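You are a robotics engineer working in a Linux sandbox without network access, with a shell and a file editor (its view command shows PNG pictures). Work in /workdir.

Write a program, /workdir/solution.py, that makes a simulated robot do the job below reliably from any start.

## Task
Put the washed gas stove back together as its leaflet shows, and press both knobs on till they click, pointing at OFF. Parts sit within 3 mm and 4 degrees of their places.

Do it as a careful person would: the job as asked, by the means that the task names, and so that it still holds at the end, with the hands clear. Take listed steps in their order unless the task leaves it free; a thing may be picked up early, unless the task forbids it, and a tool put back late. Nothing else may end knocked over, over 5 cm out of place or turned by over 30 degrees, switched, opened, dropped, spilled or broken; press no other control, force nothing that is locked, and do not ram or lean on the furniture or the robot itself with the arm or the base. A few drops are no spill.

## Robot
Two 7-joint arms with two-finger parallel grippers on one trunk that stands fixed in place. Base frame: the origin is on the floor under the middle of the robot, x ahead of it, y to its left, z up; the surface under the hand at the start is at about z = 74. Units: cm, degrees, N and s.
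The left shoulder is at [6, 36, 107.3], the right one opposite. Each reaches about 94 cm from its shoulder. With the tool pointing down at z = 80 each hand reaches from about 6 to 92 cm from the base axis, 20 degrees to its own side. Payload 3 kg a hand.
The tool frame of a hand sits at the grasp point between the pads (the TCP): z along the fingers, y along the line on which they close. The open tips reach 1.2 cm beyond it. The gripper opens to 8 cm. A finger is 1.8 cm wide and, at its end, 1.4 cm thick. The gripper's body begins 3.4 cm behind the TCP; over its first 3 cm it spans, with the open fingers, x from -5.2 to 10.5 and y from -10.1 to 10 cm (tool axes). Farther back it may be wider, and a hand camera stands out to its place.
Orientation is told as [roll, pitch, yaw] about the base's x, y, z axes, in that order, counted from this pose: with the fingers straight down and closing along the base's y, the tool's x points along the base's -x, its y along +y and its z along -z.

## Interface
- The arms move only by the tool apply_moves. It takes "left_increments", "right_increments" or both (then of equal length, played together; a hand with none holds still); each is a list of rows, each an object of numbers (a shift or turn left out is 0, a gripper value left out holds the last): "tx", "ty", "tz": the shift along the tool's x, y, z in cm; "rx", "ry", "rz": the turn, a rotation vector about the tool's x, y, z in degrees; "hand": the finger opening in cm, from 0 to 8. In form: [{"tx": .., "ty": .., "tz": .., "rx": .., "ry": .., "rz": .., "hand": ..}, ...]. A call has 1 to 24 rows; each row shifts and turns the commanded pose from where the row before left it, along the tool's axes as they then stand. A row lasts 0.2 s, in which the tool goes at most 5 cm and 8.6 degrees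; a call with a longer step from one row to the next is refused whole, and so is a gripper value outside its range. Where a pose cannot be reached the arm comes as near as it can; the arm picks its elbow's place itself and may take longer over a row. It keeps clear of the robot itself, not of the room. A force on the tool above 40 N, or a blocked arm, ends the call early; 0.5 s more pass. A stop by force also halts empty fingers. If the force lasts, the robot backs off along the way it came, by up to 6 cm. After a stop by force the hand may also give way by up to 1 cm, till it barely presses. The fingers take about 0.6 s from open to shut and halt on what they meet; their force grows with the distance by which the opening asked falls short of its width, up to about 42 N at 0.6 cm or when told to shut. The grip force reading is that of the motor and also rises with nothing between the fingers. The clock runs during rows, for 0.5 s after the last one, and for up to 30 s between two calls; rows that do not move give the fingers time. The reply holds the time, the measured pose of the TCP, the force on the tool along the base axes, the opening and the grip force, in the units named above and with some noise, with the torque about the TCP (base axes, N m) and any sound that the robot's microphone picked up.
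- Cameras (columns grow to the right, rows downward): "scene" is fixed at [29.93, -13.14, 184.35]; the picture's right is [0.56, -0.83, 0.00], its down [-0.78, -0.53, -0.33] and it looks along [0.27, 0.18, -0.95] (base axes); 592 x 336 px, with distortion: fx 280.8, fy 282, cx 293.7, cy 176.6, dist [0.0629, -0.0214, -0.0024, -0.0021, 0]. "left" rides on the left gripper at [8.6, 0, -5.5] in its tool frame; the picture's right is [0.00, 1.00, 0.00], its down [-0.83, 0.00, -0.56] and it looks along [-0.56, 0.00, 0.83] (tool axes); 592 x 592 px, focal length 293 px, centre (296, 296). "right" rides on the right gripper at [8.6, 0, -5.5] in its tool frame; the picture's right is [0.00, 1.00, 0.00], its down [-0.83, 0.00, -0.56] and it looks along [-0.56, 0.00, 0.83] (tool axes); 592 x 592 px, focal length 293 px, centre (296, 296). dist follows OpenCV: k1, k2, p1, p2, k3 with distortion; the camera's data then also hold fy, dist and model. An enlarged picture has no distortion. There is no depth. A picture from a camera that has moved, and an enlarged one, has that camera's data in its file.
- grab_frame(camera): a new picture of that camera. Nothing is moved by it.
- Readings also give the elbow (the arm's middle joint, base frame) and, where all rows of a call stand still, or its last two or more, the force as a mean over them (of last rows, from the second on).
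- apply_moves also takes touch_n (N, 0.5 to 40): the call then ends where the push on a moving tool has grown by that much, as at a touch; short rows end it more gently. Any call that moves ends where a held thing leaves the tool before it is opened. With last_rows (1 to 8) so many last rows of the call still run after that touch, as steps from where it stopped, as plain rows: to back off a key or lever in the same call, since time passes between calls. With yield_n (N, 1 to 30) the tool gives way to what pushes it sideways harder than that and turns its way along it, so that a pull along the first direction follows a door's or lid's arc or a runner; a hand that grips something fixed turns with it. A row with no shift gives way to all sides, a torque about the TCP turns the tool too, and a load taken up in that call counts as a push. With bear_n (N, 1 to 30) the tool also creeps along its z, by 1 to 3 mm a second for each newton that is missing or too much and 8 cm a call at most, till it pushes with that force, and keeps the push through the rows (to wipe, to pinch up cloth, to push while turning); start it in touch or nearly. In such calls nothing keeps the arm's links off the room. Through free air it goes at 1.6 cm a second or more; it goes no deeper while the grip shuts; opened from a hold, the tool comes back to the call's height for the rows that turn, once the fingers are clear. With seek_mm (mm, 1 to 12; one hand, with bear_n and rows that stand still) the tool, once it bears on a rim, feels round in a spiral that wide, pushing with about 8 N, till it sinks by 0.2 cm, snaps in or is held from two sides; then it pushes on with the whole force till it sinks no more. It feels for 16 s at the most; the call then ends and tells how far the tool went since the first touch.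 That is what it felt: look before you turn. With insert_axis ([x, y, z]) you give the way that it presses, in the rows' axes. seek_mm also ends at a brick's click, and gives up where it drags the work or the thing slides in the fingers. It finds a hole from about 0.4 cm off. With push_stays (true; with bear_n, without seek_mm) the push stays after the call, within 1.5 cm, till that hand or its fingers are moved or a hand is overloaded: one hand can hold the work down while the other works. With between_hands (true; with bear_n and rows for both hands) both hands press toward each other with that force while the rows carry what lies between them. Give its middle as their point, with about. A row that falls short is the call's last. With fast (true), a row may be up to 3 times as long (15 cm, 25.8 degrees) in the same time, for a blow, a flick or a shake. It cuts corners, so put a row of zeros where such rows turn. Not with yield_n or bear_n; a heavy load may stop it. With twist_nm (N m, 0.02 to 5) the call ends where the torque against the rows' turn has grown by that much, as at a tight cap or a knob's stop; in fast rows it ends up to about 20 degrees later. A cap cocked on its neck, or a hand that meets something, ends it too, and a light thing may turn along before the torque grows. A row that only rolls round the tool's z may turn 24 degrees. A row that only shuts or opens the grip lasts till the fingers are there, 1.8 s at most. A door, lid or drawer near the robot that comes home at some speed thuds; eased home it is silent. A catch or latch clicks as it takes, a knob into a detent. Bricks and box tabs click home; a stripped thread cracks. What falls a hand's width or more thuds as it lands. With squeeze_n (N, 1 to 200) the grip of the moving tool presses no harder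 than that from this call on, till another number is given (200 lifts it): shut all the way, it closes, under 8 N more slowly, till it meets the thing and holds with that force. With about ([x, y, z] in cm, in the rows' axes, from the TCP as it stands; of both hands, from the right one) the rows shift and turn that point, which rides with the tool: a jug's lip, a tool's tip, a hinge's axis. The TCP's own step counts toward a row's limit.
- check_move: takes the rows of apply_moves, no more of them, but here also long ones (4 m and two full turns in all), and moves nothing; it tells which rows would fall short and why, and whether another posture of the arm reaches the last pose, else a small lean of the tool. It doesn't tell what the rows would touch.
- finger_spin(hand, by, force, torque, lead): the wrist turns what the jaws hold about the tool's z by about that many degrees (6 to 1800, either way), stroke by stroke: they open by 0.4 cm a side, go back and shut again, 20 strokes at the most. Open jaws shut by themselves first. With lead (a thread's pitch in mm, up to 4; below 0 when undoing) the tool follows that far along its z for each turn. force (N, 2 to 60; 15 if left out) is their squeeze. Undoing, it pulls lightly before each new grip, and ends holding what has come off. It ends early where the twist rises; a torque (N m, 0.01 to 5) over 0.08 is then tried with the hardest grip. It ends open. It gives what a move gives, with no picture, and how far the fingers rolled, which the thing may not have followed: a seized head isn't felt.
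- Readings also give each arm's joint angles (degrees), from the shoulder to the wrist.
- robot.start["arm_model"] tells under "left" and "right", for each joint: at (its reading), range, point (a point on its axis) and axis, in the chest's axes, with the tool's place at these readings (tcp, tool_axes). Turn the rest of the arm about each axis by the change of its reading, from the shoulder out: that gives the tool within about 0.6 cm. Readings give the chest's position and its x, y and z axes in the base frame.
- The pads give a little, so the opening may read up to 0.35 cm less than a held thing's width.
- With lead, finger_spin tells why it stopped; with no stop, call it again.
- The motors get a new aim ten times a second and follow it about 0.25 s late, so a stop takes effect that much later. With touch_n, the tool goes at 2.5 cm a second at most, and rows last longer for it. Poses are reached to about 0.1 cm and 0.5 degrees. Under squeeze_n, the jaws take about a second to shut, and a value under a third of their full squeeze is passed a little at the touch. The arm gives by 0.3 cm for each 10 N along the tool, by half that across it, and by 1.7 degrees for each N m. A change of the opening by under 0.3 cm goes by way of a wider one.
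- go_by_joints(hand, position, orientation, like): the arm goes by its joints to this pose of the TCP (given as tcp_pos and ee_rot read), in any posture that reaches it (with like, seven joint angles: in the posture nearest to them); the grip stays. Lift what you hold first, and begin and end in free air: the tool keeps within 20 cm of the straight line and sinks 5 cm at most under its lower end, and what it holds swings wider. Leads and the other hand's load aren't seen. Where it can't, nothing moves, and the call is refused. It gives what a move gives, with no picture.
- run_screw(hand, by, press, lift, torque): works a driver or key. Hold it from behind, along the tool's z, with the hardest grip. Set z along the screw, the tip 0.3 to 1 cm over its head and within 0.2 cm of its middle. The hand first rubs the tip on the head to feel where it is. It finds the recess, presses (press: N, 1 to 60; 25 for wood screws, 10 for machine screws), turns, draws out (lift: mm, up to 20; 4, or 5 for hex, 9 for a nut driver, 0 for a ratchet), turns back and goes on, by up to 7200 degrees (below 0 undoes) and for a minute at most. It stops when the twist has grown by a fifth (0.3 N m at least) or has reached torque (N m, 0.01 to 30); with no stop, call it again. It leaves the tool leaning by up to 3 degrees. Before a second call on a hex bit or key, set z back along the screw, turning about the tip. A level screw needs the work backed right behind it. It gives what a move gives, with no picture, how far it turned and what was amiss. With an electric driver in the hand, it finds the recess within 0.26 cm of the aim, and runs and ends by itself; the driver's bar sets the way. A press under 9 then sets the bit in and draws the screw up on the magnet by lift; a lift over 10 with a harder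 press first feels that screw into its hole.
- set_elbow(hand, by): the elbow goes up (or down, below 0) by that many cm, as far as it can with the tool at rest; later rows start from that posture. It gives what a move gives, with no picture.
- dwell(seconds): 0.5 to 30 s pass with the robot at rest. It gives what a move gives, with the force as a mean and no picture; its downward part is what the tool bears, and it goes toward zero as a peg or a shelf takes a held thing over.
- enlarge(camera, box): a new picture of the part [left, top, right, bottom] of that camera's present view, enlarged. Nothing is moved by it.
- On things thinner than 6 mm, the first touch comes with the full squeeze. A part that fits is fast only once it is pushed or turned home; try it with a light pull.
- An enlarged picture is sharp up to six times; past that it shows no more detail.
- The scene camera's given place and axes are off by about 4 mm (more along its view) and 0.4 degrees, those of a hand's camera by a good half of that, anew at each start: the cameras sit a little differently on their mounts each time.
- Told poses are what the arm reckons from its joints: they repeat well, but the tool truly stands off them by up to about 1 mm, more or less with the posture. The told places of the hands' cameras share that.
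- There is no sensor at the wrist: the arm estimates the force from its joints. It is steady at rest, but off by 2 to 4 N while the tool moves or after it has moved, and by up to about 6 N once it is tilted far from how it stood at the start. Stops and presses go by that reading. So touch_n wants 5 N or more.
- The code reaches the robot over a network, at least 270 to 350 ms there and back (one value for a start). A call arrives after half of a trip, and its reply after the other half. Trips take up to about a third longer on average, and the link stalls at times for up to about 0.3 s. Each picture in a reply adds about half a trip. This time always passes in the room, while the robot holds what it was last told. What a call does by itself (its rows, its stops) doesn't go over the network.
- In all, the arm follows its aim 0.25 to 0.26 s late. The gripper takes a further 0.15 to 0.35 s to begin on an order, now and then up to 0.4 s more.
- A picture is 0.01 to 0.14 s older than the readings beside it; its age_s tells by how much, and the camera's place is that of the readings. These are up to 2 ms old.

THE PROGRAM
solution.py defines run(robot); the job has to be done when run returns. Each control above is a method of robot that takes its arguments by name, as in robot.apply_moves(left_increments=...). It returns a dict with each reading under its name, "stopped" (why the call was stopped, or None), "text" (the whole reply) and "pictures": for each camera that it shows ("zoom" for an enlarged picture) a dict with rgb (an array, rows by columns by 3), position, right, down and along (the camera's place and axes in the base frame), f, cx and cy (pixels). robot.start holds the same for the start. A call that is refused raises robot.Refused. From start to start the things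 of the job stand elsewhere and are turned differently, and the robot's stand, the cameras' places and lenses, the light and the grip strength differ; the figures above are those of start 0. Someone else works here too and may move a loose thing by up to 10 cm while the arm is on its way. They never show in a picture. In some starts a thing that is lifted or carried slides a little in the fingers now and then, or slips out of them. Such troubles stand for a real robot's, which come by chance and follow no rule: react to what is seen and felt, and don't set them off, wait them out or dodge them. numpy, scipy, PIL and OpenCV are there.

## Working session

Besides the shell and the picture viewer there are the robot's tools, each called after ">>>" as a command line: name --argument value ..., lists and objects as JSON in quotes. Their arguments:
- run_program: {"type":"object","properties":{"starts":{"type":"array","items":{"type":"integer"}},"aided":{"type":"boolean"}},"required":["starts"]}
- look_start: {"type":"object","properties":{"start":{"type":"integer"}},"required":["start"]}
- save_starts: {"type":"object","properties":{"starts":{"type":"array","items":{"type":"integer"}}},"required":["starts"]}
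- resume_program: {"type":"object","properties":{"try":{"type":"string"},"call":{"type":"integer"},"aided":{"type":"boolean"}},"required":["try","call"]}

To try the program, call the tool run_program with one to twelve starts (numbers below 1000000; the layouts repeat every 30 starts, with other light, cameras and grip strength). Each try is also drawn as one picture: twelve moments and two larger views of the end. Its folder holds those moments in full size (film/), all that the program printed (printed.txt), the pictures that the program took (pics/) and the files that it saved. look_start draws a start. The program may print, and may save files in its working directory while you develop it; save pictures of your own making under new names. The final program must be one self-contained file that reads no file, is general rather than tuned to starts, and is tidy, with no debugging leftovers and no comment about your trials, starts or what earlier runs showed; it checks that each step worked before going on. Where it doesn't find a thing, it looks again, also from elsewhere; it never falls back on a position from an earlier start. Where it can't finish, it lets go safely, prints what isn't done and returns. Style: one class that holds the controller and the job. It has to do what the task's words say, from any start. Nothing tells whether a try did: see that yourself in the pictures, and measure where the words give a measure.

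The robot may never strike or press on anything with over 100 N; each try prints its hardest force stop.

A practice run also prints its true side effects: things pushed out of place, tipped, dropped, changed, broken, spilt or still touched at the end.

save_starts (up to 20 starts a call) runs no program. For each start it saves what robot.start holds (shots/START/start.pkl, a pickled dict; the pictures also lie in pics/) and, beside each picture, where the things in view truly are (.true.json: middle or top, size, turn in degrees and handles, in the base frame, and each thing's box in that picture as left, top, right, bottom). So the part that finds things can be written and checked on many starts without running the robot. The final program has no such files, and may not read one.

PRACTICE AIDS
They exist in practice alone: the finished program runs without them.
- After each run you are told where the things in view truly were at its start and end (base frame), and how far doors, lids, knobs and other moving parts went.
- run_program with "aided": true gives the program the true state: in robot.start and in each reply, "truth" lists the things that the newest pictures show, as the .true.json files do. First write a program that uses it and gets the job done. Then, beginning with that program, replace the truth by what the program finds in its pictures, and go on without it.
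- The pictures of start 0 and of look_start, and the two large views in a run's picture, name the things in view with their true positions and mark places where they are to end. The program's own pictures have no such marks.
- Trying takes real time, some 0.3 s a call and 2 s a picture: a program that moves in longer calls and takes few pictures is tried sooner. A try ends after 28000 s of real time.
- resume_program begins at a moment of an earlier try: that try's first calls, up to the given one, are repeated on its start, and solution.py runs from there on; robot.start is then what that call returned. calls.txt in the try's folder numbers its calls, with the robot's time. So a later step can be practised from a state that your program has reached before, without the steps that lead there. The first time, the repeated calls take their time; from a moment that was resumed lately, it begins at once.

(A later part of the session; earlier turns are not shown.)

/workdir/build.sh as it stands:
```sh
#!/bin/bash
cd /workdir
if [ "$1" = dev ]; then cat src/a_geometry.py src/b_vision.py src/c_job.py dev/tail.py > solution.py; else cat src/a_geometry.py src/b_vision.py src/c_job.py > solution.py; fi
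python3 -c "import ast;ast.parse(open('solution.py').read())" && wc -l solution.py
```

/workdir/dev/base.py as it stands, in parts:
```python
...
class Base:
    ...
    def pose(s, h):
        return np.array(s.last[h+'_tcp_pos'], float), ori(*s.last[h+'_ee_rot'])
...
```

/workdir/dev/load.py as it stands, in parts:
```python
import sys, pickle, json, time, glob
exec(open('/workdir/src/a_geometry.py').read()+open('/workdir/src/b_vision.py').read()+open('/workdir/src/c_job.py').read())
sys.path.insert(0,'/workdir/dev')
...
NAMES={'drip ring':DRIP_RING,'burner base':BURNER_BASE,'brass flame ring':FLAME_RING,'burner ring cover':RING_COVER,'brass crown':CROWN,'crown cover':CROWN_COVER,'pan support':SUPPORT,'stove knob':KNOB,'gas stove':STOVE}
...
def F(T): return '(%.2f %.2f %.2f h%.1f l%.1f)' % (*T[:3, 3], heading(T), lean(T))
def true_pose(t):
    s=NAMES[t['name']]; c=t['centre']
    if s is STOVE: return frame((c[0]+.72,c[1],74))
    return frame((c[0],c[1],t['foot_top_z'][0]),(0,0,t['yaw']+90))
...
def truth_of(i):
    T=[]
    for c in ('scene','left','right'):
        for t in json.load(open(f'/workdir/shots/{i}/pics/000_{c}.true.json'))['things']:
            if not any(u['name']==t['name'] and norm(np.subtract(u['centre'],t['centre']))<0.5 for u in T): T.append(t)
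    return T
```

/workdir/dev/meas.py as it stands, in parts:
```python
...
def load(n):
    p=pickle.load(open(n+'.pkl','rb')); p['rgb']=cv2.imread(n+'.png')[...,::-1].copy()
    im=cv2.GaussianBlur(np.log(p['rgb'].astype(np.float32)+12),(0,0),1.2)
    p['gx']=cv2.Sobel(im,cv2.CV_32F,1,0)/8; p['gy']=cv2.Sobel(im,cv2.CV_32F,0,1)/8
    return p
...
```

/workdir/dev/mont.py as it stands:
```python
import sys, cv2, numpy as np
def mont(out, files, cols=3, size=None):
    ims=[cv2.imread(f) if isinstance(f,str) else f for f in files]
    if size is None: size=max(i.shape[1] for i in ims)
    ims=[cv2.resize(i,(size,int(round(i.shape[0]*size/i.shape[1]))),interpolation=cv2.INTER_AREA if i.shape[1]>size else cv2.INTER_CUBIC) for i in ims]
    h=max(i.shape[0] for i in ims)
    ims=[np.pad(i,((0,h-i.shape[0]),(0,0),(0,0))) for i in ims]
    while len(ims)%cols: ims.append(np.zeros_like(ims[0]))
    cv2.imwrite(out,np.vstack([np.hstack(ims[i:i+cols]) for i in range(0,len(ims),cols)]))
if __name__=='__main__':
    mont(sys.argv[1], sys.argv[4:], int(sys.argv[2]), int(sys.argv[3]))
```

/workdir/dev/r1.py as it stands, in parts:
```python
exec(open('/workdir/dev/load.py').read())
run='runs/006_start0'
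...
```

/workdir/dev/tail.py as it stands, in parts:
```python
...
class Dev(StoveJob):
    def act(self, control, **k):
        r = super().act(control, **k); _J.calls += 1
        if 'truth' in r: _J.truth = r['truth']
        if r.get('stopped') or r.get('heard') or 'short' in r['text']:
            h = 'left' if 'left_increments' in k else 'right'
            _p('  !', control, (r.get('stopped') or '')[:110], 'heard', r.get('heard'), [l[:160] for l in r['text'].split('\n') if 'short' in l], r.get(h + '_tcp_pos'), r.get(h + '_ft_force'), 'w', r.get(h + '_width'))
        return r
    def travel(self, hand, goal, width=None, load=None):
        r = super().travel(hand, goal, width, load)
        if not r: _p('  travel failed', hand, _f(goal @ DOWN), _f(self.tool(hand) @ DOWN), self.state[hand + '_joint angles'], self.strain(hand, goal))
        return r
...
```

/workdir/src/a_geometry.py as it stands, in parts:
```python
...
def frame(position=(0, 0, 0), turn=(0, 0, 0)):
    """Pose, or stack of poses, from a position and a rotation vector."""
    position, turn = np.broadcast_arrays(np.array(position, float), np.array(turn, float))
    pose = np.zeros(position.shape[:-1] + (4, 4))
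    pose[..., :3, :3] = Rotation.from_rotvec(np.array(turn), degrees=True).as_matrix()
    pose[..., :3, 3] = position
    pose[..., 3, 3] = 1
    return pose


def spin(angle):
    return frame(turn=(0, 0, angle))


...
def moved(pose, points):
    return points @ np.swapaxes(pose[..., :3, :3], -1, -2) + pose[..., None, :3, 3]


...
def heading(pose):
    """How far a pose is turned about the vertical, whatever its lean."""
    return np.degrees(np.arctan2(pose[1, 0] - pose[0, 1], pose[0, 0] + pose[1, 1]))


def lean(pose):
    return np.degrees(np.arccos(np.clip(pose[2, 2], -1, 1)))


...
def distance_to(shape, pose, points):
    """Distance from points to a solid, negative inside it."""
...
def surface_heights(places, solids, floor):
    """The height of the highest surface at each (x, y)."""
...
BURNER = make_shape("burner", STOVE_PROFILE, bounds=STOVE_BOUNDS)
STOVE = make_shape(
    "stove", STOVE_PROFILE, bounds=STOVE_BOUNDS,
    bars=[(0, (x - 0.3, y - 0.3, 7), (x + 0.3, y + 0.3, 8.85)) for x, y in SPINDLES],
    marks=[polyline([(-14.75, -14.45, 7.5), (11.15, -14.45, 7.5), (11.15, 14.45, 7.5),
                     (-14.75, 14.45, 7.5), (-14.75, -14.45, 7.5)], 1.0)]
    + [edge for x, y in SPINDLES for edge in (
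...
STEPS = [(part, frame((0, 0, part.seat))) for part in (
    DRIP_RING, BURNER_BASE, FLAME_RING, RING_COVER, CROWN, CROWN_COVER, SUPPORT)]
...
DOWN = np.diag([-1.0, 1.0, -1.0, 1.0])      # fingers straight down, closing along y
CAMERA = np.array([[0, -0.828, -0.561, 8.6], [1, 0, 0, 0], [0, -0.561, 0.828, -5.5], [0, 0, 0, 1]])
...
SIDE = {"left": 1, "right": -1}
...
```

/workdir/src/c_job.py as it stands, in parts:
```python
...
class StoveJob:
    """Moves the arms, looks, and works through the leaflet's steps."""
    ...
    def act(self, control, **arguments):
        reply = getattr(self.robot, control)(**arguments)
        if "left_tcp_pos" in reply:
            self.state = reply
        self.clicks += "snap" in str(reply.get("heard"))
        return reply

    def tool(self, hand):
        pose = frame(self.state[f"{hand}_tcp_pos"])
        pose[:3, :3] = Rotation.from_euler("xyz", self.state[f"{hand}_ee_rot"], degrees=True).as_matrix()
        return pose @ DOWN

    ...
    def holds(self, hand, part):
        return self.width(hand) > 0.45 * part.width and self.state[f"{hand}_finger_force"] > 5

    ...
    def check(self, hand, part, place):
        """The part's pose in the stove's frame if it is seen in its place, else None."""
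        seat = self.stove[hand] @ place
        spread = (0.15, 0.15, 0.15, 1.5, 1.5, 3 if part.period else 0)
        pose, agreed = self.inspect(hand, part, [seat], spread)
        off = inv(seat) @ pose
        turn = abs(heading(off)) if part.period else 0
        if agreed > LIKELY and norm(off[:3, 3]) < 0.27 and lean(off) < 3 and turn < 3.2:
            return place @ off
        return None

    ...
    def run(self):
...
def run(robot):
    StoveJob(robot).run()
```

```bash
cd /workdir && ls -la --time-style=full-iso runs/007_start*/log.txt runs/007_start*/v000.pkl && python3 - <<'EOF'
p='src/a_geometry.py'; s=open(p).read()
s=s.replace('''    pose[..., :3, :3] = Rotation.from_rotvec(np.array(turn), degrees=True).as_matrix()
''','''    rotation = Rotation.from_rotvec(np.array(turn).reshape(-1, 3), degrees=True).as_matrix()
    pose[..., :3, :3] = rotation.reshape(pose.shape[:-2] + (3, 3))
''')
open(p,'w').write(s)
EOF
for i in 1 2 3; do cut -c1-200 runs/007_start$i/log.txt | grep -v " calibrate "; done
```

```text
-rw-r--r-- 1 agent agent 3215 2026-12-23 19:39:48.426201188 +0000 runs/007_start0/log.txt
-rw-r--r-- 1 agent agent 2873 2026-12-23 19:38:08.560965731 +0000 runs/007_start0/v000.pkl
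-rw-r--r-- 1 agent agent 3372 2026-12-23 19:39:48.162201175 +0000 runs/007_start1/log.txt
-rw-r--r-- 1 agent agent 2746 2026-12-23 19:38:07.654368680 +0000 runs/007_start1/v000.pkl
-rw-r--r-- 1 agent agent 3248 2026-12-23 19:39:43.758200964 +0000 runs/007_start2/log.txt
-rw-r--r-- 1 agent agent 2746 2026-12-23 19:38:06.550196317 +0000 runs/007_start2/v000.pkl
-rw-r--r-- 1 agent agent 3247 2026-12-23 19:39:50.682201295 +0000 runs/007_start3/log.txt
-rw-r--r-- 1 agent agent 2496 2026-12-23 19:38:08.443800766 +0000 runs/007_start3/v000.pkl
[5 10s] SURVEY left 58 => None  cpu 0
[10 21s] SURVEY right 58 => None  cpu 0
[10 21s]    fit 0 find_stove stove [0, 1, 2, 3] (65.09 -4.03 74.00 h0.0 l0.0) -> (65.06 -3.99 74.22 h0.1 l0.0) q0.64 TRUE [64.6, -4.0, 78.6] h0 l0 foot 74.0
[10 21s]    fit 1 find_stove stove [0, 1, 2, 3] (90.37 0.97 74.00 h-90.0 l0.0) -> (91.03 0.34 73.17 h-89.1 l0.0) q0.20 TRUE [64.6, -4.0, 78.6] h0 l0 foot 74.0
[10 21s]    fit 2 find_stove stove [0, 1, 2, 3] (65.07 -3.62 74.00 h0.0 l0.0) -> (65.06 -3.97 74.20 h0.2 l0.0) q0.63 TRUE [64.6, -4.0, 78.6] h0 l0 foot 74.0
[10 21s]    fit 3 find_stove stove [0, 1, 2, 3] (93.67 -3.40 74.00 h-178.0 l0.0) -> (93.45 -3.46 73.60 h-178.6 l0.0) q0.14 TRUE [64.6, -4.0, 78.6] h0 l0 foot 74.0
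[10 21s] FIND_STOVE => True  cpu 4
[23 57s] CALIBRATE right => True (65.41 -4.09 73.96 h0.0 l0.0) mount [0.05 0.02 0.32] [-0.13 -0.29  0.22] cpu 3
[37 96s] CALIBRATE left => True (65.29 -4.03 73.90 h0.0 l0.0) mount [0.09 0.01 0.11] [-0.26  0.02  0.05] cpu 3
[37 96s]    fit 16 spot drip ring [0, 1] (56.36 22.86 73.90 h0.0 l0.0) -> (56.43 22.76 73.86 h0.0 l0.0) q0.61 TRUE [56.4, 22.8, 75.0] h106 l0 foot 74.0
[37 96s]    fit 17 spot drip ring [0, 1] (55.81 24.09 73.90 h0.0 l0.0) -> (55.90 24.07 73.86 h0.0 l0.0) q0.31 TRUE [56.4, 22.8, 75.0] h106 l0 foot 74.0
[41 118s]    fit 18 spot drip ring [16, 17] (56.43 22.76 73.90 h0.0 l0.0) -> (56.41 22.73 73.94 h-0.0 l0.0) q0.65 TRUE [56.4, 22.8, 75.0] h106 l0 foot 74.0
[41 118s] LOOK_FOR drip ring [56.43 22.76 73.86] => (56.41 22.73 73.94 h-0.0 l0.0)  cpu 3
[41 118s] FIND drip ring None => (56.41 22.73 73.94 h-0.0 l0.0)  cpu 17
[5 10s] SURVEY left 58 => None  cpu 0
[10 20s] SURVEY right 58 => None  cpu 0
[10 20s]    fit 0 find_stove stove [0, 1, 2, 3] (64.65 -4.02 74.00 h0.0 l0.0) -> (64.89 -4.21 73.83 h0.1 l0.0) q0.34 TRUE [64.6, -4.0, 78.6] h0 l0 foot 74.0
[10 20s]    fit 1 find_stove stove [0, 1, 2, 3] (92.31 0.49 74.00 h-176.0 l0.0) -> (92.82 0.56 74.27 h-176.3 l0.0) q0.13 TRUE [64.6, -4.0, 78.6] h0 l0 foot 74.0
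[10 20s]    fit 2 find_stove stove [0, 1, 2, 3] (65.51 -4.06 74.00 h0.0 l0.0) -> (65.62 -4.14 74.00 h-0.0 l0.0) q0.42 TRUE [64.6, -4.0, 78.6] h0 l0 foot 74.0
[10 20s]    fit 3 find_stove stove [0, 1, 2, 3] (89.38 -13.10 74.00 h-116.0 l0.0) -> (89.61 -13.00 73.85 h-116.6 l0.0) q0.13 TRUE [64.6, -4.0, 78.6] h0 l0 foot 74.0
[10 20s] FIND_STOVE => True  cpu 3
[23 56s] CALIBRATE right => True (65.32 -4.13 74.00 h0.0 l0.0) mount [ 0.1  -0.28  0.03] [ 0.01 -0.05 -0.02] cpu 3
[37 95s] CALIBRATE left => True (65.21 -3.99 73.92 h-0.1 l0.0) mount [ 0.12  0.26 -0.06] [-0.16  0.1   0.11] cpu 3
[37 95s]    fit 16 spot drip ring [0, 1] (60.31 21.80 73.92 h0.0 l0.0) -> (60.47 21.84 73.87 h-0.0 l0.0) q0.52 TRUE [60.6, 21.7, 75.0] h-1 l0 foot 74.0
[41 117s]    fit 17 spot drip ring [16, 17] (60.47 21.68 73.92 h0.0 l0.0) -> (60.49 21.75 73.94 h-0.0 l0.0) q0.57 TRUE [60.6, 21.7, 75.0] h-1 l0 foot 74.0
[41 117s] LOOK_FOR drip ring [60.47 21.84 73.87] => (60.49 21.75 73.94 h-0.0 l0.0)  cpu 3
[41 117s] FIND drip ring None => (60.49 21.75 73.94 h-0.0 l0.0)  cpu 17
[5 10s] SURVEY left 58 => None  cpu 0
[10 20s] SURVEY right 58 => None  cpu 0
[10 20s]    fit 0 find_stove stove [0, 1, 2, 3] (65.10 -3.58 74.00 h2.0 l0.0) -> (65.23 -3.92 73.78 h-0.1 l0.0) q0.60 TRUE [64.6, -4.0, 78.6] h0 l0 foot 74.0
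[10 20s]    fit 1 find_stove stove [0, 1, 2, 3] (88.97 -21.62 74.00 h-54.0 l0.0) -> (88.89 -21.67 73.84 h-54.3 l0.0) q0.09 TRUE [64.6, -4.0, 78.6] h0 l0 foot 74.0
[10 20s]    fit 2 find_stove stove [0, 1, 2, 3] (65.06 -4.07 74.00 h0.0 l0.0) -> (65.23 -3.92 73.78 h-0.1 l0.0) q0.60 TRUE [64.6, -4.0, 78.6] h0 l0 foot 74.0
[10 20s]    fit 3 find_stove stove [0, 1, 2, 3] (92.27 -10.69 74.00 h-114.0 l0.0) -> (92.45 -10.08 73.44 h-114.3 l0.0) q0.14 TRUE [64.6, -4.0, 78.6] h0 l0 foot 74.0
[10 20s] FIND_STOVE => True  cpu 4
[23 56s] CALIBRATE right => True (65.17 -3.95 73.97 h0.1 l0.0) mount [-0.13  0.08 -0.32] [-0.12  0.03 -0.  ] cpu 3
[37 95s] CALIBRATE left => True (65.36 -3.99 73.84 h-0.1 l0.0) mount [-0.1  -0.06 -0.02] [-0.21 -0.09  0.16] cpu 3
[37 95s]    fit 16 spot drip ring [0, 1] (55.60 25.43 73.84 h0.0 l0.0) -> (55.78 25.35 73.75 h-0.0 l0.0) q0.56 TRUE [55.7, 25.3, 75.0] h3 l0 foot 74.0
[41 117s]    fit 17 spot drip ring [16, 17] (55.76 25.32 73.84 h0.0 l0.0) -> (55.77 25.28 73.85 h0.0 l0.0) q0.61 TRUE [55.7, 25.3, 75.0] h3 l0 foot 74.0
[41 117s] LOOK_FOR drip ring [55.78 25.35 73.75] => (55.77 25.28 73.85 h0.0 l0.0)  cpu 3
[41 117s] FIND drip ring None => (55.77 25.28 73.85 h0.0 l0.0)  cpu 18
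```

```bash
cd /workdir && cat > dev/mock.py <<'EOF'
"""Kinematic mock with truth in place of vision: catches logic errors only."""
exec(open('/workdir/dev/load.py').read())
rng=np.random.default_rng(int(sys.argv[2]))
P=float(sys.argv[3])
class R:
    class Refused(Exception): pass
    def __init__(s,i):
        s.start=pickle.load(open(f'/workdir/shots/{i}/start.pkl','rb'))
        s.things=[[NAMES[t['name']],true_pose(t)] for t in truth_of(i) if t['name'] in NAMES]
        s.st=[p for a,p in s.things if a is STOVE][0]
        j=StoveJob(s); s.T={h:j.tool(h) for h in SIDE}; s.w={h:8. for h in SIDE}; s.held={h:None for h in SIDE}; s.t=0; s.n=0
    def reply(s,stopped=None,heard=None):
        r=dict(stopped=stopped,text='',heard=heard,t=s.t,pictures={})
        for h in SIDE:
            r[h+'_tcp_pos']=s.T[h][:3,3].tolist(); r[h+'_ee_rot']=Rotation.from_matrix((s.T[h]@DOWN)[:3,:3]).as_euler('xyz',degrees=True).tolist()
            r[h+'_width']=s.w[h]; r[h+'_finger_force']=40 if s.held[h] else 0; r[h+'_ft_force']=[0,0,0]; r[h+'_joint angles']=s.start[h+'_joint angles']; r[h+'_elbow']=s.start[h+'_elbow']
        return r
    def drop(s,th):
        tip=rng.choice([0,0,0,15,90,180] if th[0].radius<3 else [0,0,0,15,180]) 
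        a=spin(rng.uniform(0,360))@frame(turn=(0,tip,0))@spin(rng.uniform(0,360))
        a[:2,3]=th[1][:2,3]+rng.normal(size=2)*2
        sk=moved(a,th[0].skin); H=surface_heights(sk[:,:2],[tuple(t) for t in s.things if t is not th],74.)
        a[2,3]=(H-sk[:,2]).max(); th[1]=a; print('     DROP',th[0].name,F(a))
    def apply_moves(s,left_increments=None,right_increments=None,**k):
        s.n+=1; heard=None
        for h,rows in (('left',left_increments),('right',right_increments)):
            if not rows: continue
            assert len(rows)<=24
            for r in rows:
                d=[r.get(x,0) for x in ('tx','ty','tz')]; t=[r.get(x,0) for x in ('rx','ry','rz')]
                assert norm(d)<=5 and norm(t)<=8.6,(d,t)
                s.T[h]=s.T[h]@frame(d,t); s.t+=.2
                if 'hand' in r:
                    assert 0<=r['hand']<=8
                    if r['hand']==0:
                        c=min(s.things,key=lambda th:distance_to(th[0],th[1],s.T[h][None,:3,3]+.6*s.T[h][:3,2])[0] if th[0] is not STOVE else 9)
                        s.held[h]=(c,inv(s.T[h])@c[1]); s.w[h]=c[0].width
                    else:
                        s.w[h]=r['hand']
                        if s.held[h]:
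                            th=s.held[h][0]; s.held[h]=None
                            for p,at in STEPS:
                                if p is th[0] and norm((s.st@at-th[1])[:3,3])<p.slide+.7: th[1][:3,3]=(s.st@at)[:3,3]
                if s.held[h]:
                    th=s.held[h][0]; th[1]=s.T[h]@s.held[h][1]
                    if k.get('touch_n',0)>15: heard='snap'
                    elif rng.random()<P/40:
                        s.held[h]=None; s.w[h]=0; s.drop(th); return s.reply('left the tool')
        return s.reply(None,heard)
    def go_by_joints(s,hand,position,orientation,like=None):
        T=frame(position); T[:3,:3]=Rotation.from_euler('xyz',orientation,degrees=True).as_matrix(); s.T[hand]=T@DOWN
        if s.held[hand]: s.held[hand][0][1]=s.T[hand]@s.held[hand][1]
        return s.reply()
    def grab_frame(s,camera): return dict(pictures={camera:camera},stopped=None,text='')
    def enlarge(s,camera,box):
        assert 0<=box[0]<box[2]<=592 and 0<=box[1]<box[3]<=592,box
        return dict(pictures={'zoom':camera},stopped=None,text='')
r=R(int(sys.argv[1]))
def make_view(picture,mount,tool,width): return SimpleNamespace(camera=tool@CAMERA,told=tool@CAMERA,open=np.ones((592,592),np.uint8),f=293,centre=np.array([296,296.]))
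def stereo_points(a,b): return np.zeros((0,3))
def without(v,s): return v
def colour_fits(*a): return True
def best_turn(s,p,v,per): return p
def mine(shape): return [p for a,p in r.things if a is shape or (shape is BURNER and a is STOVE)]
def scan(shape,view,att,low,high,others=(),count=6): return [(1,p) for p in mine(shape) if lean(p)<3 and p[2,3]<74.4 and (p[:2,3]>low).all() and (p[:2,3]<high).all()]
def rummage(shape,views,point,solids,floor,reach=9): return [p for p in mine(shape) if norm(p[:2,3]-point[:2])<reach]
def fit(things,views,spread,others=(),pivot=None):
    s,p=things[0]; q=min(mine(s),key=lambda q:norm(q[:3,3]-p[:3,3]))
    if norm(q[:3,3]-p[:3,3])>1 or lean(inv(p)@q)>12: return p,.1
    return (q if getattr(s,'period',1) else q@spin(-heading(inv(p)@q))),.8
class J(StoveJob):
    def calibrate(s,h): return True
    def plan(s,part,pose,*a,**k):
        x=super().plan(part,pose,*a,**k); print('plan',part.name,F(pose),len(a[0].poses),x[0],x[0] and F(x[1]@DOWN),flush=True); return x
J(r).run(); print(r.n,r.t)
EOF
python3 dev/mock.py 0 1 0.0 && python3 dev/mock.py 1 2 0.7
```

```text
plan drip ring (53.70 36.30 74.00 h1.0 l0.0) 24 left (3.38 3.38 1.95 h-45.0 l0.0)
plan burner base (76.20 35.00 74.00 h-169.0 l0.0) 24 left (-3.59 -2.07 2.30 h120.0 l0.0)
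plan flame ring (81.30 48.10 74.00 h-173.0 l0.0) 24 left (2.69 2.69 2.00 h135.0 l0.0)
plan ring cover (76.90 -12.50 74.00 h-158.0 l0.0) 24 right (3.10 -1.79 1.40 h-120.0 l0.0)
plan crown (84.20 -26.10 74.00 h163.0 l0.0) 24 right (0.00 0.00 3.69 h-150.0 l8.0)
plan crown cover (73.40 -23.40 74.00 h137.0 l0.0) 24 right (0.00 0.00 1.65 h-75.0 l0.0)
plan pan support (50.30 -22.90 74.00 h174.0 l0.0) 4 left (3.68 3.68 4.80 h45.0 l0.0)
plan pan support (65.32 11.00 81.50 h-90.0 l0.0) 4 left (-3.68 -3.68 4.80 h45.0 l0.0)
plan pan support (65.32 11.00 81.50 h-90.0 l0.0) 4 left (-3.68 -3.68 4.80 h45.0 l0.0)
plan pan support (65.32 11.00 81.50 h-90.0 l0.0) 4 left (-3.68 -3.68 4.80 h45.0 l0.0)
plan pan support (65.32 11.00 81.50 h-90.0 l0.0) 4 left (-3.68 -3.68 4.80 h45.0 l0.0)
plan pan support (65.32 11.00 81.50 h-90.0 l0.0) 4 left (-3.68 -3.68 4.80 h45.0 l0.0)
plan pan support (65.32 11.00 81.50 h-90.0 l0.0) 4 left (-3.68 -3.68 4.80 h45.0 l0.0)
plan pan support (65.32 11.00 81.50 h-90.0 l0.0) 4 left (-3.68 -3.68 4.80 h45.0 l0.0)
plan pan support (65.32 11.00 81.50 h-90.0 l0.0) 4 left (-3.68 -3.68 4.80 h45.0 l0.0)
plan pan support (65.32 11.00 81.50 h-90.0 l0.0) 4 left (-3.68 -3.68 4.80 h45.0 l0.0)
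plan pan support (65.32 11.00 81.50 h-90.0 l0.0) 4 left (-3.68 -3.68 4.80 h45.0 l0.0)
plan pan support (65.32 11.00 81.50 h-90.0 l0.0) 4 left (-3.68 -3.68 4.80 h45.0 l0.0)
Not done: pan support, knob, knob
298 560.3999999999904
plan drip ring (56.40 22.80 74.00 h106.0 l0.0) 24 left (1.24 -4.62 1.95 h-165.0 l0.0)
plan burner base (78.80 17.70 74.00 h4.0 l0.0) 24 left (-4.15 0.00 2.30 h-90.0 l0.0)
     DROP burner base (65.70 -1.74 83.20 h-58.6 l0.0)
plan burner base (65.70 -1.74 83.20 h-58.6 l0.0) 24 right (-2.93 -2.93 2.30 h135.0 l0.0)
     DROP burner base (64.34 -3.38 83.20 h128.8 l0.0)
plan burner base (64.34 -3.38 83.20 h128.8 l0.0) 24 left (-2.07 -3.59 2.30 h150.0 l0.0)
plan flame ring (81.00 34.60 74.00 h-43.0 l0.0) 24 left (-0.00 -3.80 2.00 h-0.0 l0.0)
     DROP flame ring (81.40 33.83 74.00 h-44.7 l0.0)
plan flame ring (81.40 33.83 74.00 h-44.7 l0.0) 24 left (-1.90 -3.29 2.00 h-30.0 l0.0)
     DROP flame ring (66.80 -4.56 84.60 h0.0 l180.0)
plan flame ring (66.80 -4.56 84.60 h0.0 l180.0) 24 None None
plan flame ring (66.80 -4.56 84.60 h0.0 l180.0) 72 None None
Not done: flame ring, ring cover, crown, crown cover, pan support, knob, knob
92 189.1999999999978
```

```bash
cd /workdir && sed -i 's/turn = abs(heading(off)) if part.period else 0/turn = abs(wrap(heading(off), part.period)) if part.period else 0/' src/c_job.py && python3 dev/mock.py 0 1 0.0 | tail -4 && python3 dev/mock.py 2 5 0.5 | tail -22; ./build.sh dev
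```

```text
plan knob (37.20 46.80 74.00 h45.0 l0.0) 1 left (0.00 0.00 2.05 h-75.0 l16.0)
plan knob (68.90 49.10 74.00 h-9.0 l0.0) 1 left (0.00 0.00 1.90 h-90.0 l0.0)
The stove is together, and both knobs are on at OFF.
144 285.79999999999234
plan burner base (78.60 19.10 74.00 h-34.0 l0.0) 24 left (-2.93 -2.93 2.30 h-45.0 l0.0)
     DROP burner base (81.28 18.07 74.00 h18.6 l0.0)
plan burner base (81.28 18.07 74.00 h18.6 l0.0) 24 left (-4.01 1.07 2.30 h-105.0 l0.0)
     DROP burner base (69.42 3.66 83.00 h97.1 l15.0)
plan burner base (69.42 3.66 83.00 h97.1 l15.0) 24 left (-2.08 3.59 2.39 h-150.0 l8.0)
     DROP burner base (69.22 0.78 81.90 h67.7 l0.0)
plan burner base (69.22 0.78 81.90 h67.7 l0.0) 24 left (2.93 -2.93 2.30 h-135.0 l0.0)
plan flame ring (92.80 29.70 74.00 h-178.0 l0.0) 24 left (1.90 3.29 2.18 h150.0 l24.0)
     DROP flame ring (66.91 -5.40 83.20 h-132.4 l0.0)
plan flame ring (66.91 -5.40 83.20 h-132.4 l0.0) 24 right (1.90 -3.29 2.00 h-150.0 l0.0)
plan ring cover (75.30 -28.20 74.00 h3.0 l0.0) 24 right (2.53 -2.53 1.40 h45.0 l0.0)
plan crown (76.30 -44.70 74.00 h4.0 l0.0) 24 right (0.00 0.00 3.60 h30.0 l0.0)
     DROP crown (76.97 -41.98 74.00 h42.8 l0.0)
plan crown (76.97 -41.98 74.00 h42.8 l0.0) 24 right (0.00 0.00 3.60 h-0.0 l0.0)
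plan crown cover (67.70 -38.70 74.00 h48.0 l0.0) 24 right (0.00 0.00 1.65 h-0.0 l0.0)
     DROP crown cover (68.54 -4.75 86.90 h142.9 l90.0)
plan crown cover (68.54 -4.75 86.90 h142.9 l90.0) 24 left (0.00 0.00 1.82 h-135.0 l40.0)
     DROP crown cover (66.08 -3.00 86.30 h0.0 l180.0)
plan crown cover (66.08 -3.00 86.30 h0.0 l180.0) 24 None None
plan crown cover (66.08 -3.00 86.30 h0.0 l180.0) 144 None None
Not done: crown cover, pan support, knob, knob
198 391.19999999998635
1280 solution.py
```

>>> run_program --starts '[0,1,2,3,4,5,6,7,8,11]' --aided true

```text
start 0: the program ran to its end; ended at 1822 s after 560 calls; force stops 5, the hardest at 51 N; side effects: none; picture: runs/008_start0/film.png
truly, at the start (base frame, cm): drip ring middle [53.7, 36.3, 75.0], turned -89.0 degrees; burner base middle [76.2, 35.0, 75.1], turned 101.0 degrees; brass flame ring middle [81.3, 48.1, 74.9], turned 97.0 degrees; burner ring cover middle [76.9, -12.5, 74.5], turned 112.0 degrees; brass crown middle [84.2, -26.1, 75.7], turned 73.0 degrees; crown cover middle [73.4, -23.4, 74.7], turned 47.0 degrees; pan support middle [50.3, -22.9, 76.6], turned 84.0 degrees; stove knob middle [37.2, 46.8, 75.1], turned -45.0 degrees; stove knob middle [68.9, 49.1, 75.1], turned -99.0 degrees; gas stove middle [64.6, 11.0, 78.6], turned -90.0 degrees
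truly, at the end (base frame, cm): drip ring middle [65.4, 10.9, 81.2], turned -104.0 degrees; burner base middle [65.3, 11.0, 81.7], turned 84.0 degrees; brass flame ring middle [65.3, 11.0, 83.2], turned 67.0 degrees; burner ring cover middle [65.2, 11.1, 84.1], turned 98.0 degrees; brass crown middle [65.2, 11.0, 83.1], turned 133.0 degrees; crown cover middle [65.3, 11.1, 84.8], turned 77.0 degrees; pan support middle [65.3, 10.9, 84.1], turned -180.0 degrees; stove knob middle [54.0, 0.4, 82.8], turned -87.0 degrees; stove knob middle [54.1, 21.6, 82.8], turned -87.0 degrees; gas stove middle [64.6, 11.0, 78.6], turned -90.0 degrees
The stove is together, and both knobs are on at OFF.

start 1: the simulator could not run this start; take another

start 2: the simulator could not run this start; take another

start 3: the program ran to its end; ended at 1010 s after 303 calls; force stops 0; side effects: none; picture: runs/008_start3/film.png
truly, at the start (base frame, cm): drip ring middle [55.7, 25.3, 75.0], turned -87.0 degrees; burner base middle [78.4, 17.9, 75.1], turned 2.0 degrees; brass flame ring middle [76.3, 30.6, 74.9], turned 175.0 degrees; burner ring cover middle [93.3, -27.8, 74.5], turned 112.0 degrees; brass crown middle [69.6, -26.7, 75.7], turned 19.0 degrees; crown cover middle [78.9, -36.5, 74.7], turned -102.0 degrees; pan support middle [47.7, -37.3, 76.6], turned 122.0 degrees; stove knob middle [44.7, 40.6, 75.1], turned -120.0 degrees; stove knob middle [60.9, 39.1, 75.1], turned -122.0 degrees; gas stove middle [64.6, -4.0, 78.6], turned -90.0 degrees; stove leaflet middle [96.8, 2.1, 87.3], turned -90.0 degrees
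truly, at the end (base frame, cm): drip ring middle [65.2, -4.0, 81.2], turned -118.0 degrees; burner base middle [65.2, -4.0, 81.7], turned 17.0 degrees; brass flame ring middle [65.3, -4.0, 83.2], turned 146.0 degrees; burner ring cover middle [65.3, -4.0, 84.1], turned 34.0 degrees; brass crown middle [65.3, -3.9, 83.1], turned 35.0 degrees; crown cover middle [65.3, -3.9, 84.8], turned -72.0 degrees; pan support middle [65.3, -3.9, 84.1], turned 180.0 degrees; stove knob middle [54.1, 6.6, 82.8], turned -91.0 degrees; stove knob middle [54.1, -14.6, 82.8], turned -88.0 degrees; green mould lid middle [53.0, -54.5, 74.7], turned -90.0 degrees; pink mould lid middle [61.0, -54.5, 74.7], turned -90.0 degrees; kulfi mould middle [51.9, -65.8, 75.2], turned 164.0 degrees; kulfi mould middle [60.1, -65.7, 75.2], turned 161.0 degrees; yellow mould lid middle [69.0, -54.5, 74.7], turned -90.0 degrees
The stove is together, and both knobs are on at OFF.

start 4: the program ran to its end; ended at 817 s after 249 calls; force stops 0; side effects: none; picture: runs/008_start4/film.png
truly, at the start (base frame, cm): drip ring middle [54.9, 22.5, 75.0], turned -92.0 degrees; burner base middle [73.1, 17.3, 75.1], turned -8.0 degrees; brass flame ring middle [81.1, 31.9, 74.9], turned 75.0 degrees; burner ring cover middle [86.4, -29.1, 74.5], turned 177.0 degrees; brass crown middle [72.4, -47.9, 75.7], turned 74.0 degrees; crown cover middle [81.2, -55.7, 74.7], turned -122.0 degrees; pan support middle [61.1, -31.3, 76.6], turned 93.0 degrees; stove knob middle [49.5, 36.3, 75.1], turned -120.0 degrees; stove knob middle [56.1, 37.0, 75.1], turned -15.0 degrees; gas stove middle [69.6, -4.0, 78.6], turned -90.0 degrees
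truly, at the end (base frame, cm): drip ring middle [70.2, -4.0, 81.2], turned -106.0 degrees; burner base middle [70.3, -4.0, 81.7], turned -9.0 degrees; brass flame ring middle [70.3, -4.0, 83.2], turned 120.0 degrees; burner ring cover middle [70.3, -4.0, 84.1], turned 162.0 degrees; brass crown middle [70.3, -4.0, 83.1], turned 114.0 degrees; crown cover middle [70.4, -4.0, 84.8], turned -77.0 degrees; pan support middle [70.4, -3.9, 84.1], turned 90.0 degrees; stove knob middle [59.1, -14.6, 82.8], turned -90.0 degrees; stove knob middle [59.1, 6.6, 82.8], turned -88.0 degrees; green mould lid middle [58.0, -54.5, 74.7], turned -90.0 degrees; kulfi mould middle [56.9, -65.8, 75.2], turned 164.0 degrees; pink mould lid middle [66.0, -54.5, 74.7], turned -90.0 degrees
The stove is together, and both knobs are on at OFF.

start 5: the program did not end by itself; ended at 53 s after 21 calls; force stops 0; side effects: none; picture: runs/008_start5/film.png
truly, at the start (base frame, cm): drip ring middle [39.2, 31.3, 75.0], turned -93.0 degrees; burner base middle [61.0, 25.5, 75.1], turned -19.0 degrees; brass flame ring middle [77.7, 30.4, 74.9], turned 122.0 degrees; burner ring cover middle [91.0, -31.5, 74.5], turned 90.0 degrees; brass crown middle [81.4, -22.5, 75.7], turned -160.0 degrees; crown cover middle [69.9, -18.8, 74.7], turned -104.0 degrees; pan support middle [48.5, -31.9, 76.6], turned 9.0 degrees; stove knob middle [52.3, 37.6, 75.1], turned -156.0 degrees; stove knob middle [59.8, 38.9, 75.1], turned 88.0 degrees; gas stove middle [64.6, 1.0, 78.6], turned -90.0 degrees
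truly, at the end (base frame, cm): drip ring middle [39.2, 31.3, 75.0], turned -93.0 degrees; burner base middle [61.0, 25.5, 75.1], turned -19.0 degrees; brass flame ring middle [77.7, 30.4, 74.9], turned 122.0 degrees; burner ring cover middle [91.0, -31.5, 74.5], turned 90.0 degrees; brass crown middle [81.4, -22.5, 75.7], turned -160.0 degrees; crown cover middle [69.9, -18.8, 74.7], turned -104.0 degrees; pan support middle [48.5, -31.9, 76.6], turned 9.0 degrees; stove knob middle [52.3, 37.6, 75.1], turned -156.0 degrees; stove knob middle [59.8, 38.9, 75.1], turned 88.0 degrees; gas stove middle [64.6, 1.0, 78.6], turned -90.0 degrees; stove leaflet middle [96.6, 1.3, 87.3], turned -87.0 degrees

start 6: the program did not end by itself; ended at 59 s after 23 calls; force stops 0; side effects: none; picture: runs/008_start6/film.png
truly, at the start (base frame, cm): drip ring middle [58.1, 33.1, 75.0], turned -90.0 degrees; burner base middle [74.5, 37.2, 75.1], turned -19.0 degrees; brass flame ring middle [93.8, 41.7, 74.9], turned -163.0 degrees; burner ring cover middle [76.6, -15.5, 74.5], turned -88.0 degrees; brass crown middle [85.3, -28.0, 75.7], turned -106.0 degrees; crown cover middle [70.6, -26.7, 74.7], turned 15.0 degrees; pan support middle [53.6, -24.1, 76.6], turned 59.0 degrees; stove knob middle [33.8, 31.7, 75.1], turned 8.0 degrees; stove knob middle [67.7, 46.5, 75.1], turned 94.0 degrees; gas stove middle [64.6, 6.0, 78.6], turned -90.0 degrees
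truly, at the end (base frame, cm): drip ring middle [58.1, 33.1, 75.0], turned -90.0 degrees; burner base middle [74.5, 37.2, 75.1], turned -19.0 degrees; brass flame ring middle [93.8, 41.7, 74.9], turned -163.0 degrees; burner ring cover middle [76.6, -15.5, 74.5], turned -88.0 degrees; brass crown middle [85.3, -28.0, 75.7], turned -106.0 degrees; crown cover middle [70.6, -26.7, 74.7], turned 15.0 degrees; pan support middle [53.6, -24.1, 76.6], turned 59.0 degrees; stove knob middle [33.8, 31.7, 75.1], turned 8.0 degrees; stove knob middle [67.7, 46.5, 75.1], turned 94.0 degrees; gas stove middle [64.6, 6.0, 78.6], turned -90.0 degrees; stove leaflet middle [94.5, -0.5, 87.3], turned -92.0 degrees

start 7: the simulator could not run this start; take another

start 8: the simulator could not run this start; take another

start 11: the simulator could not run this start; take another
```

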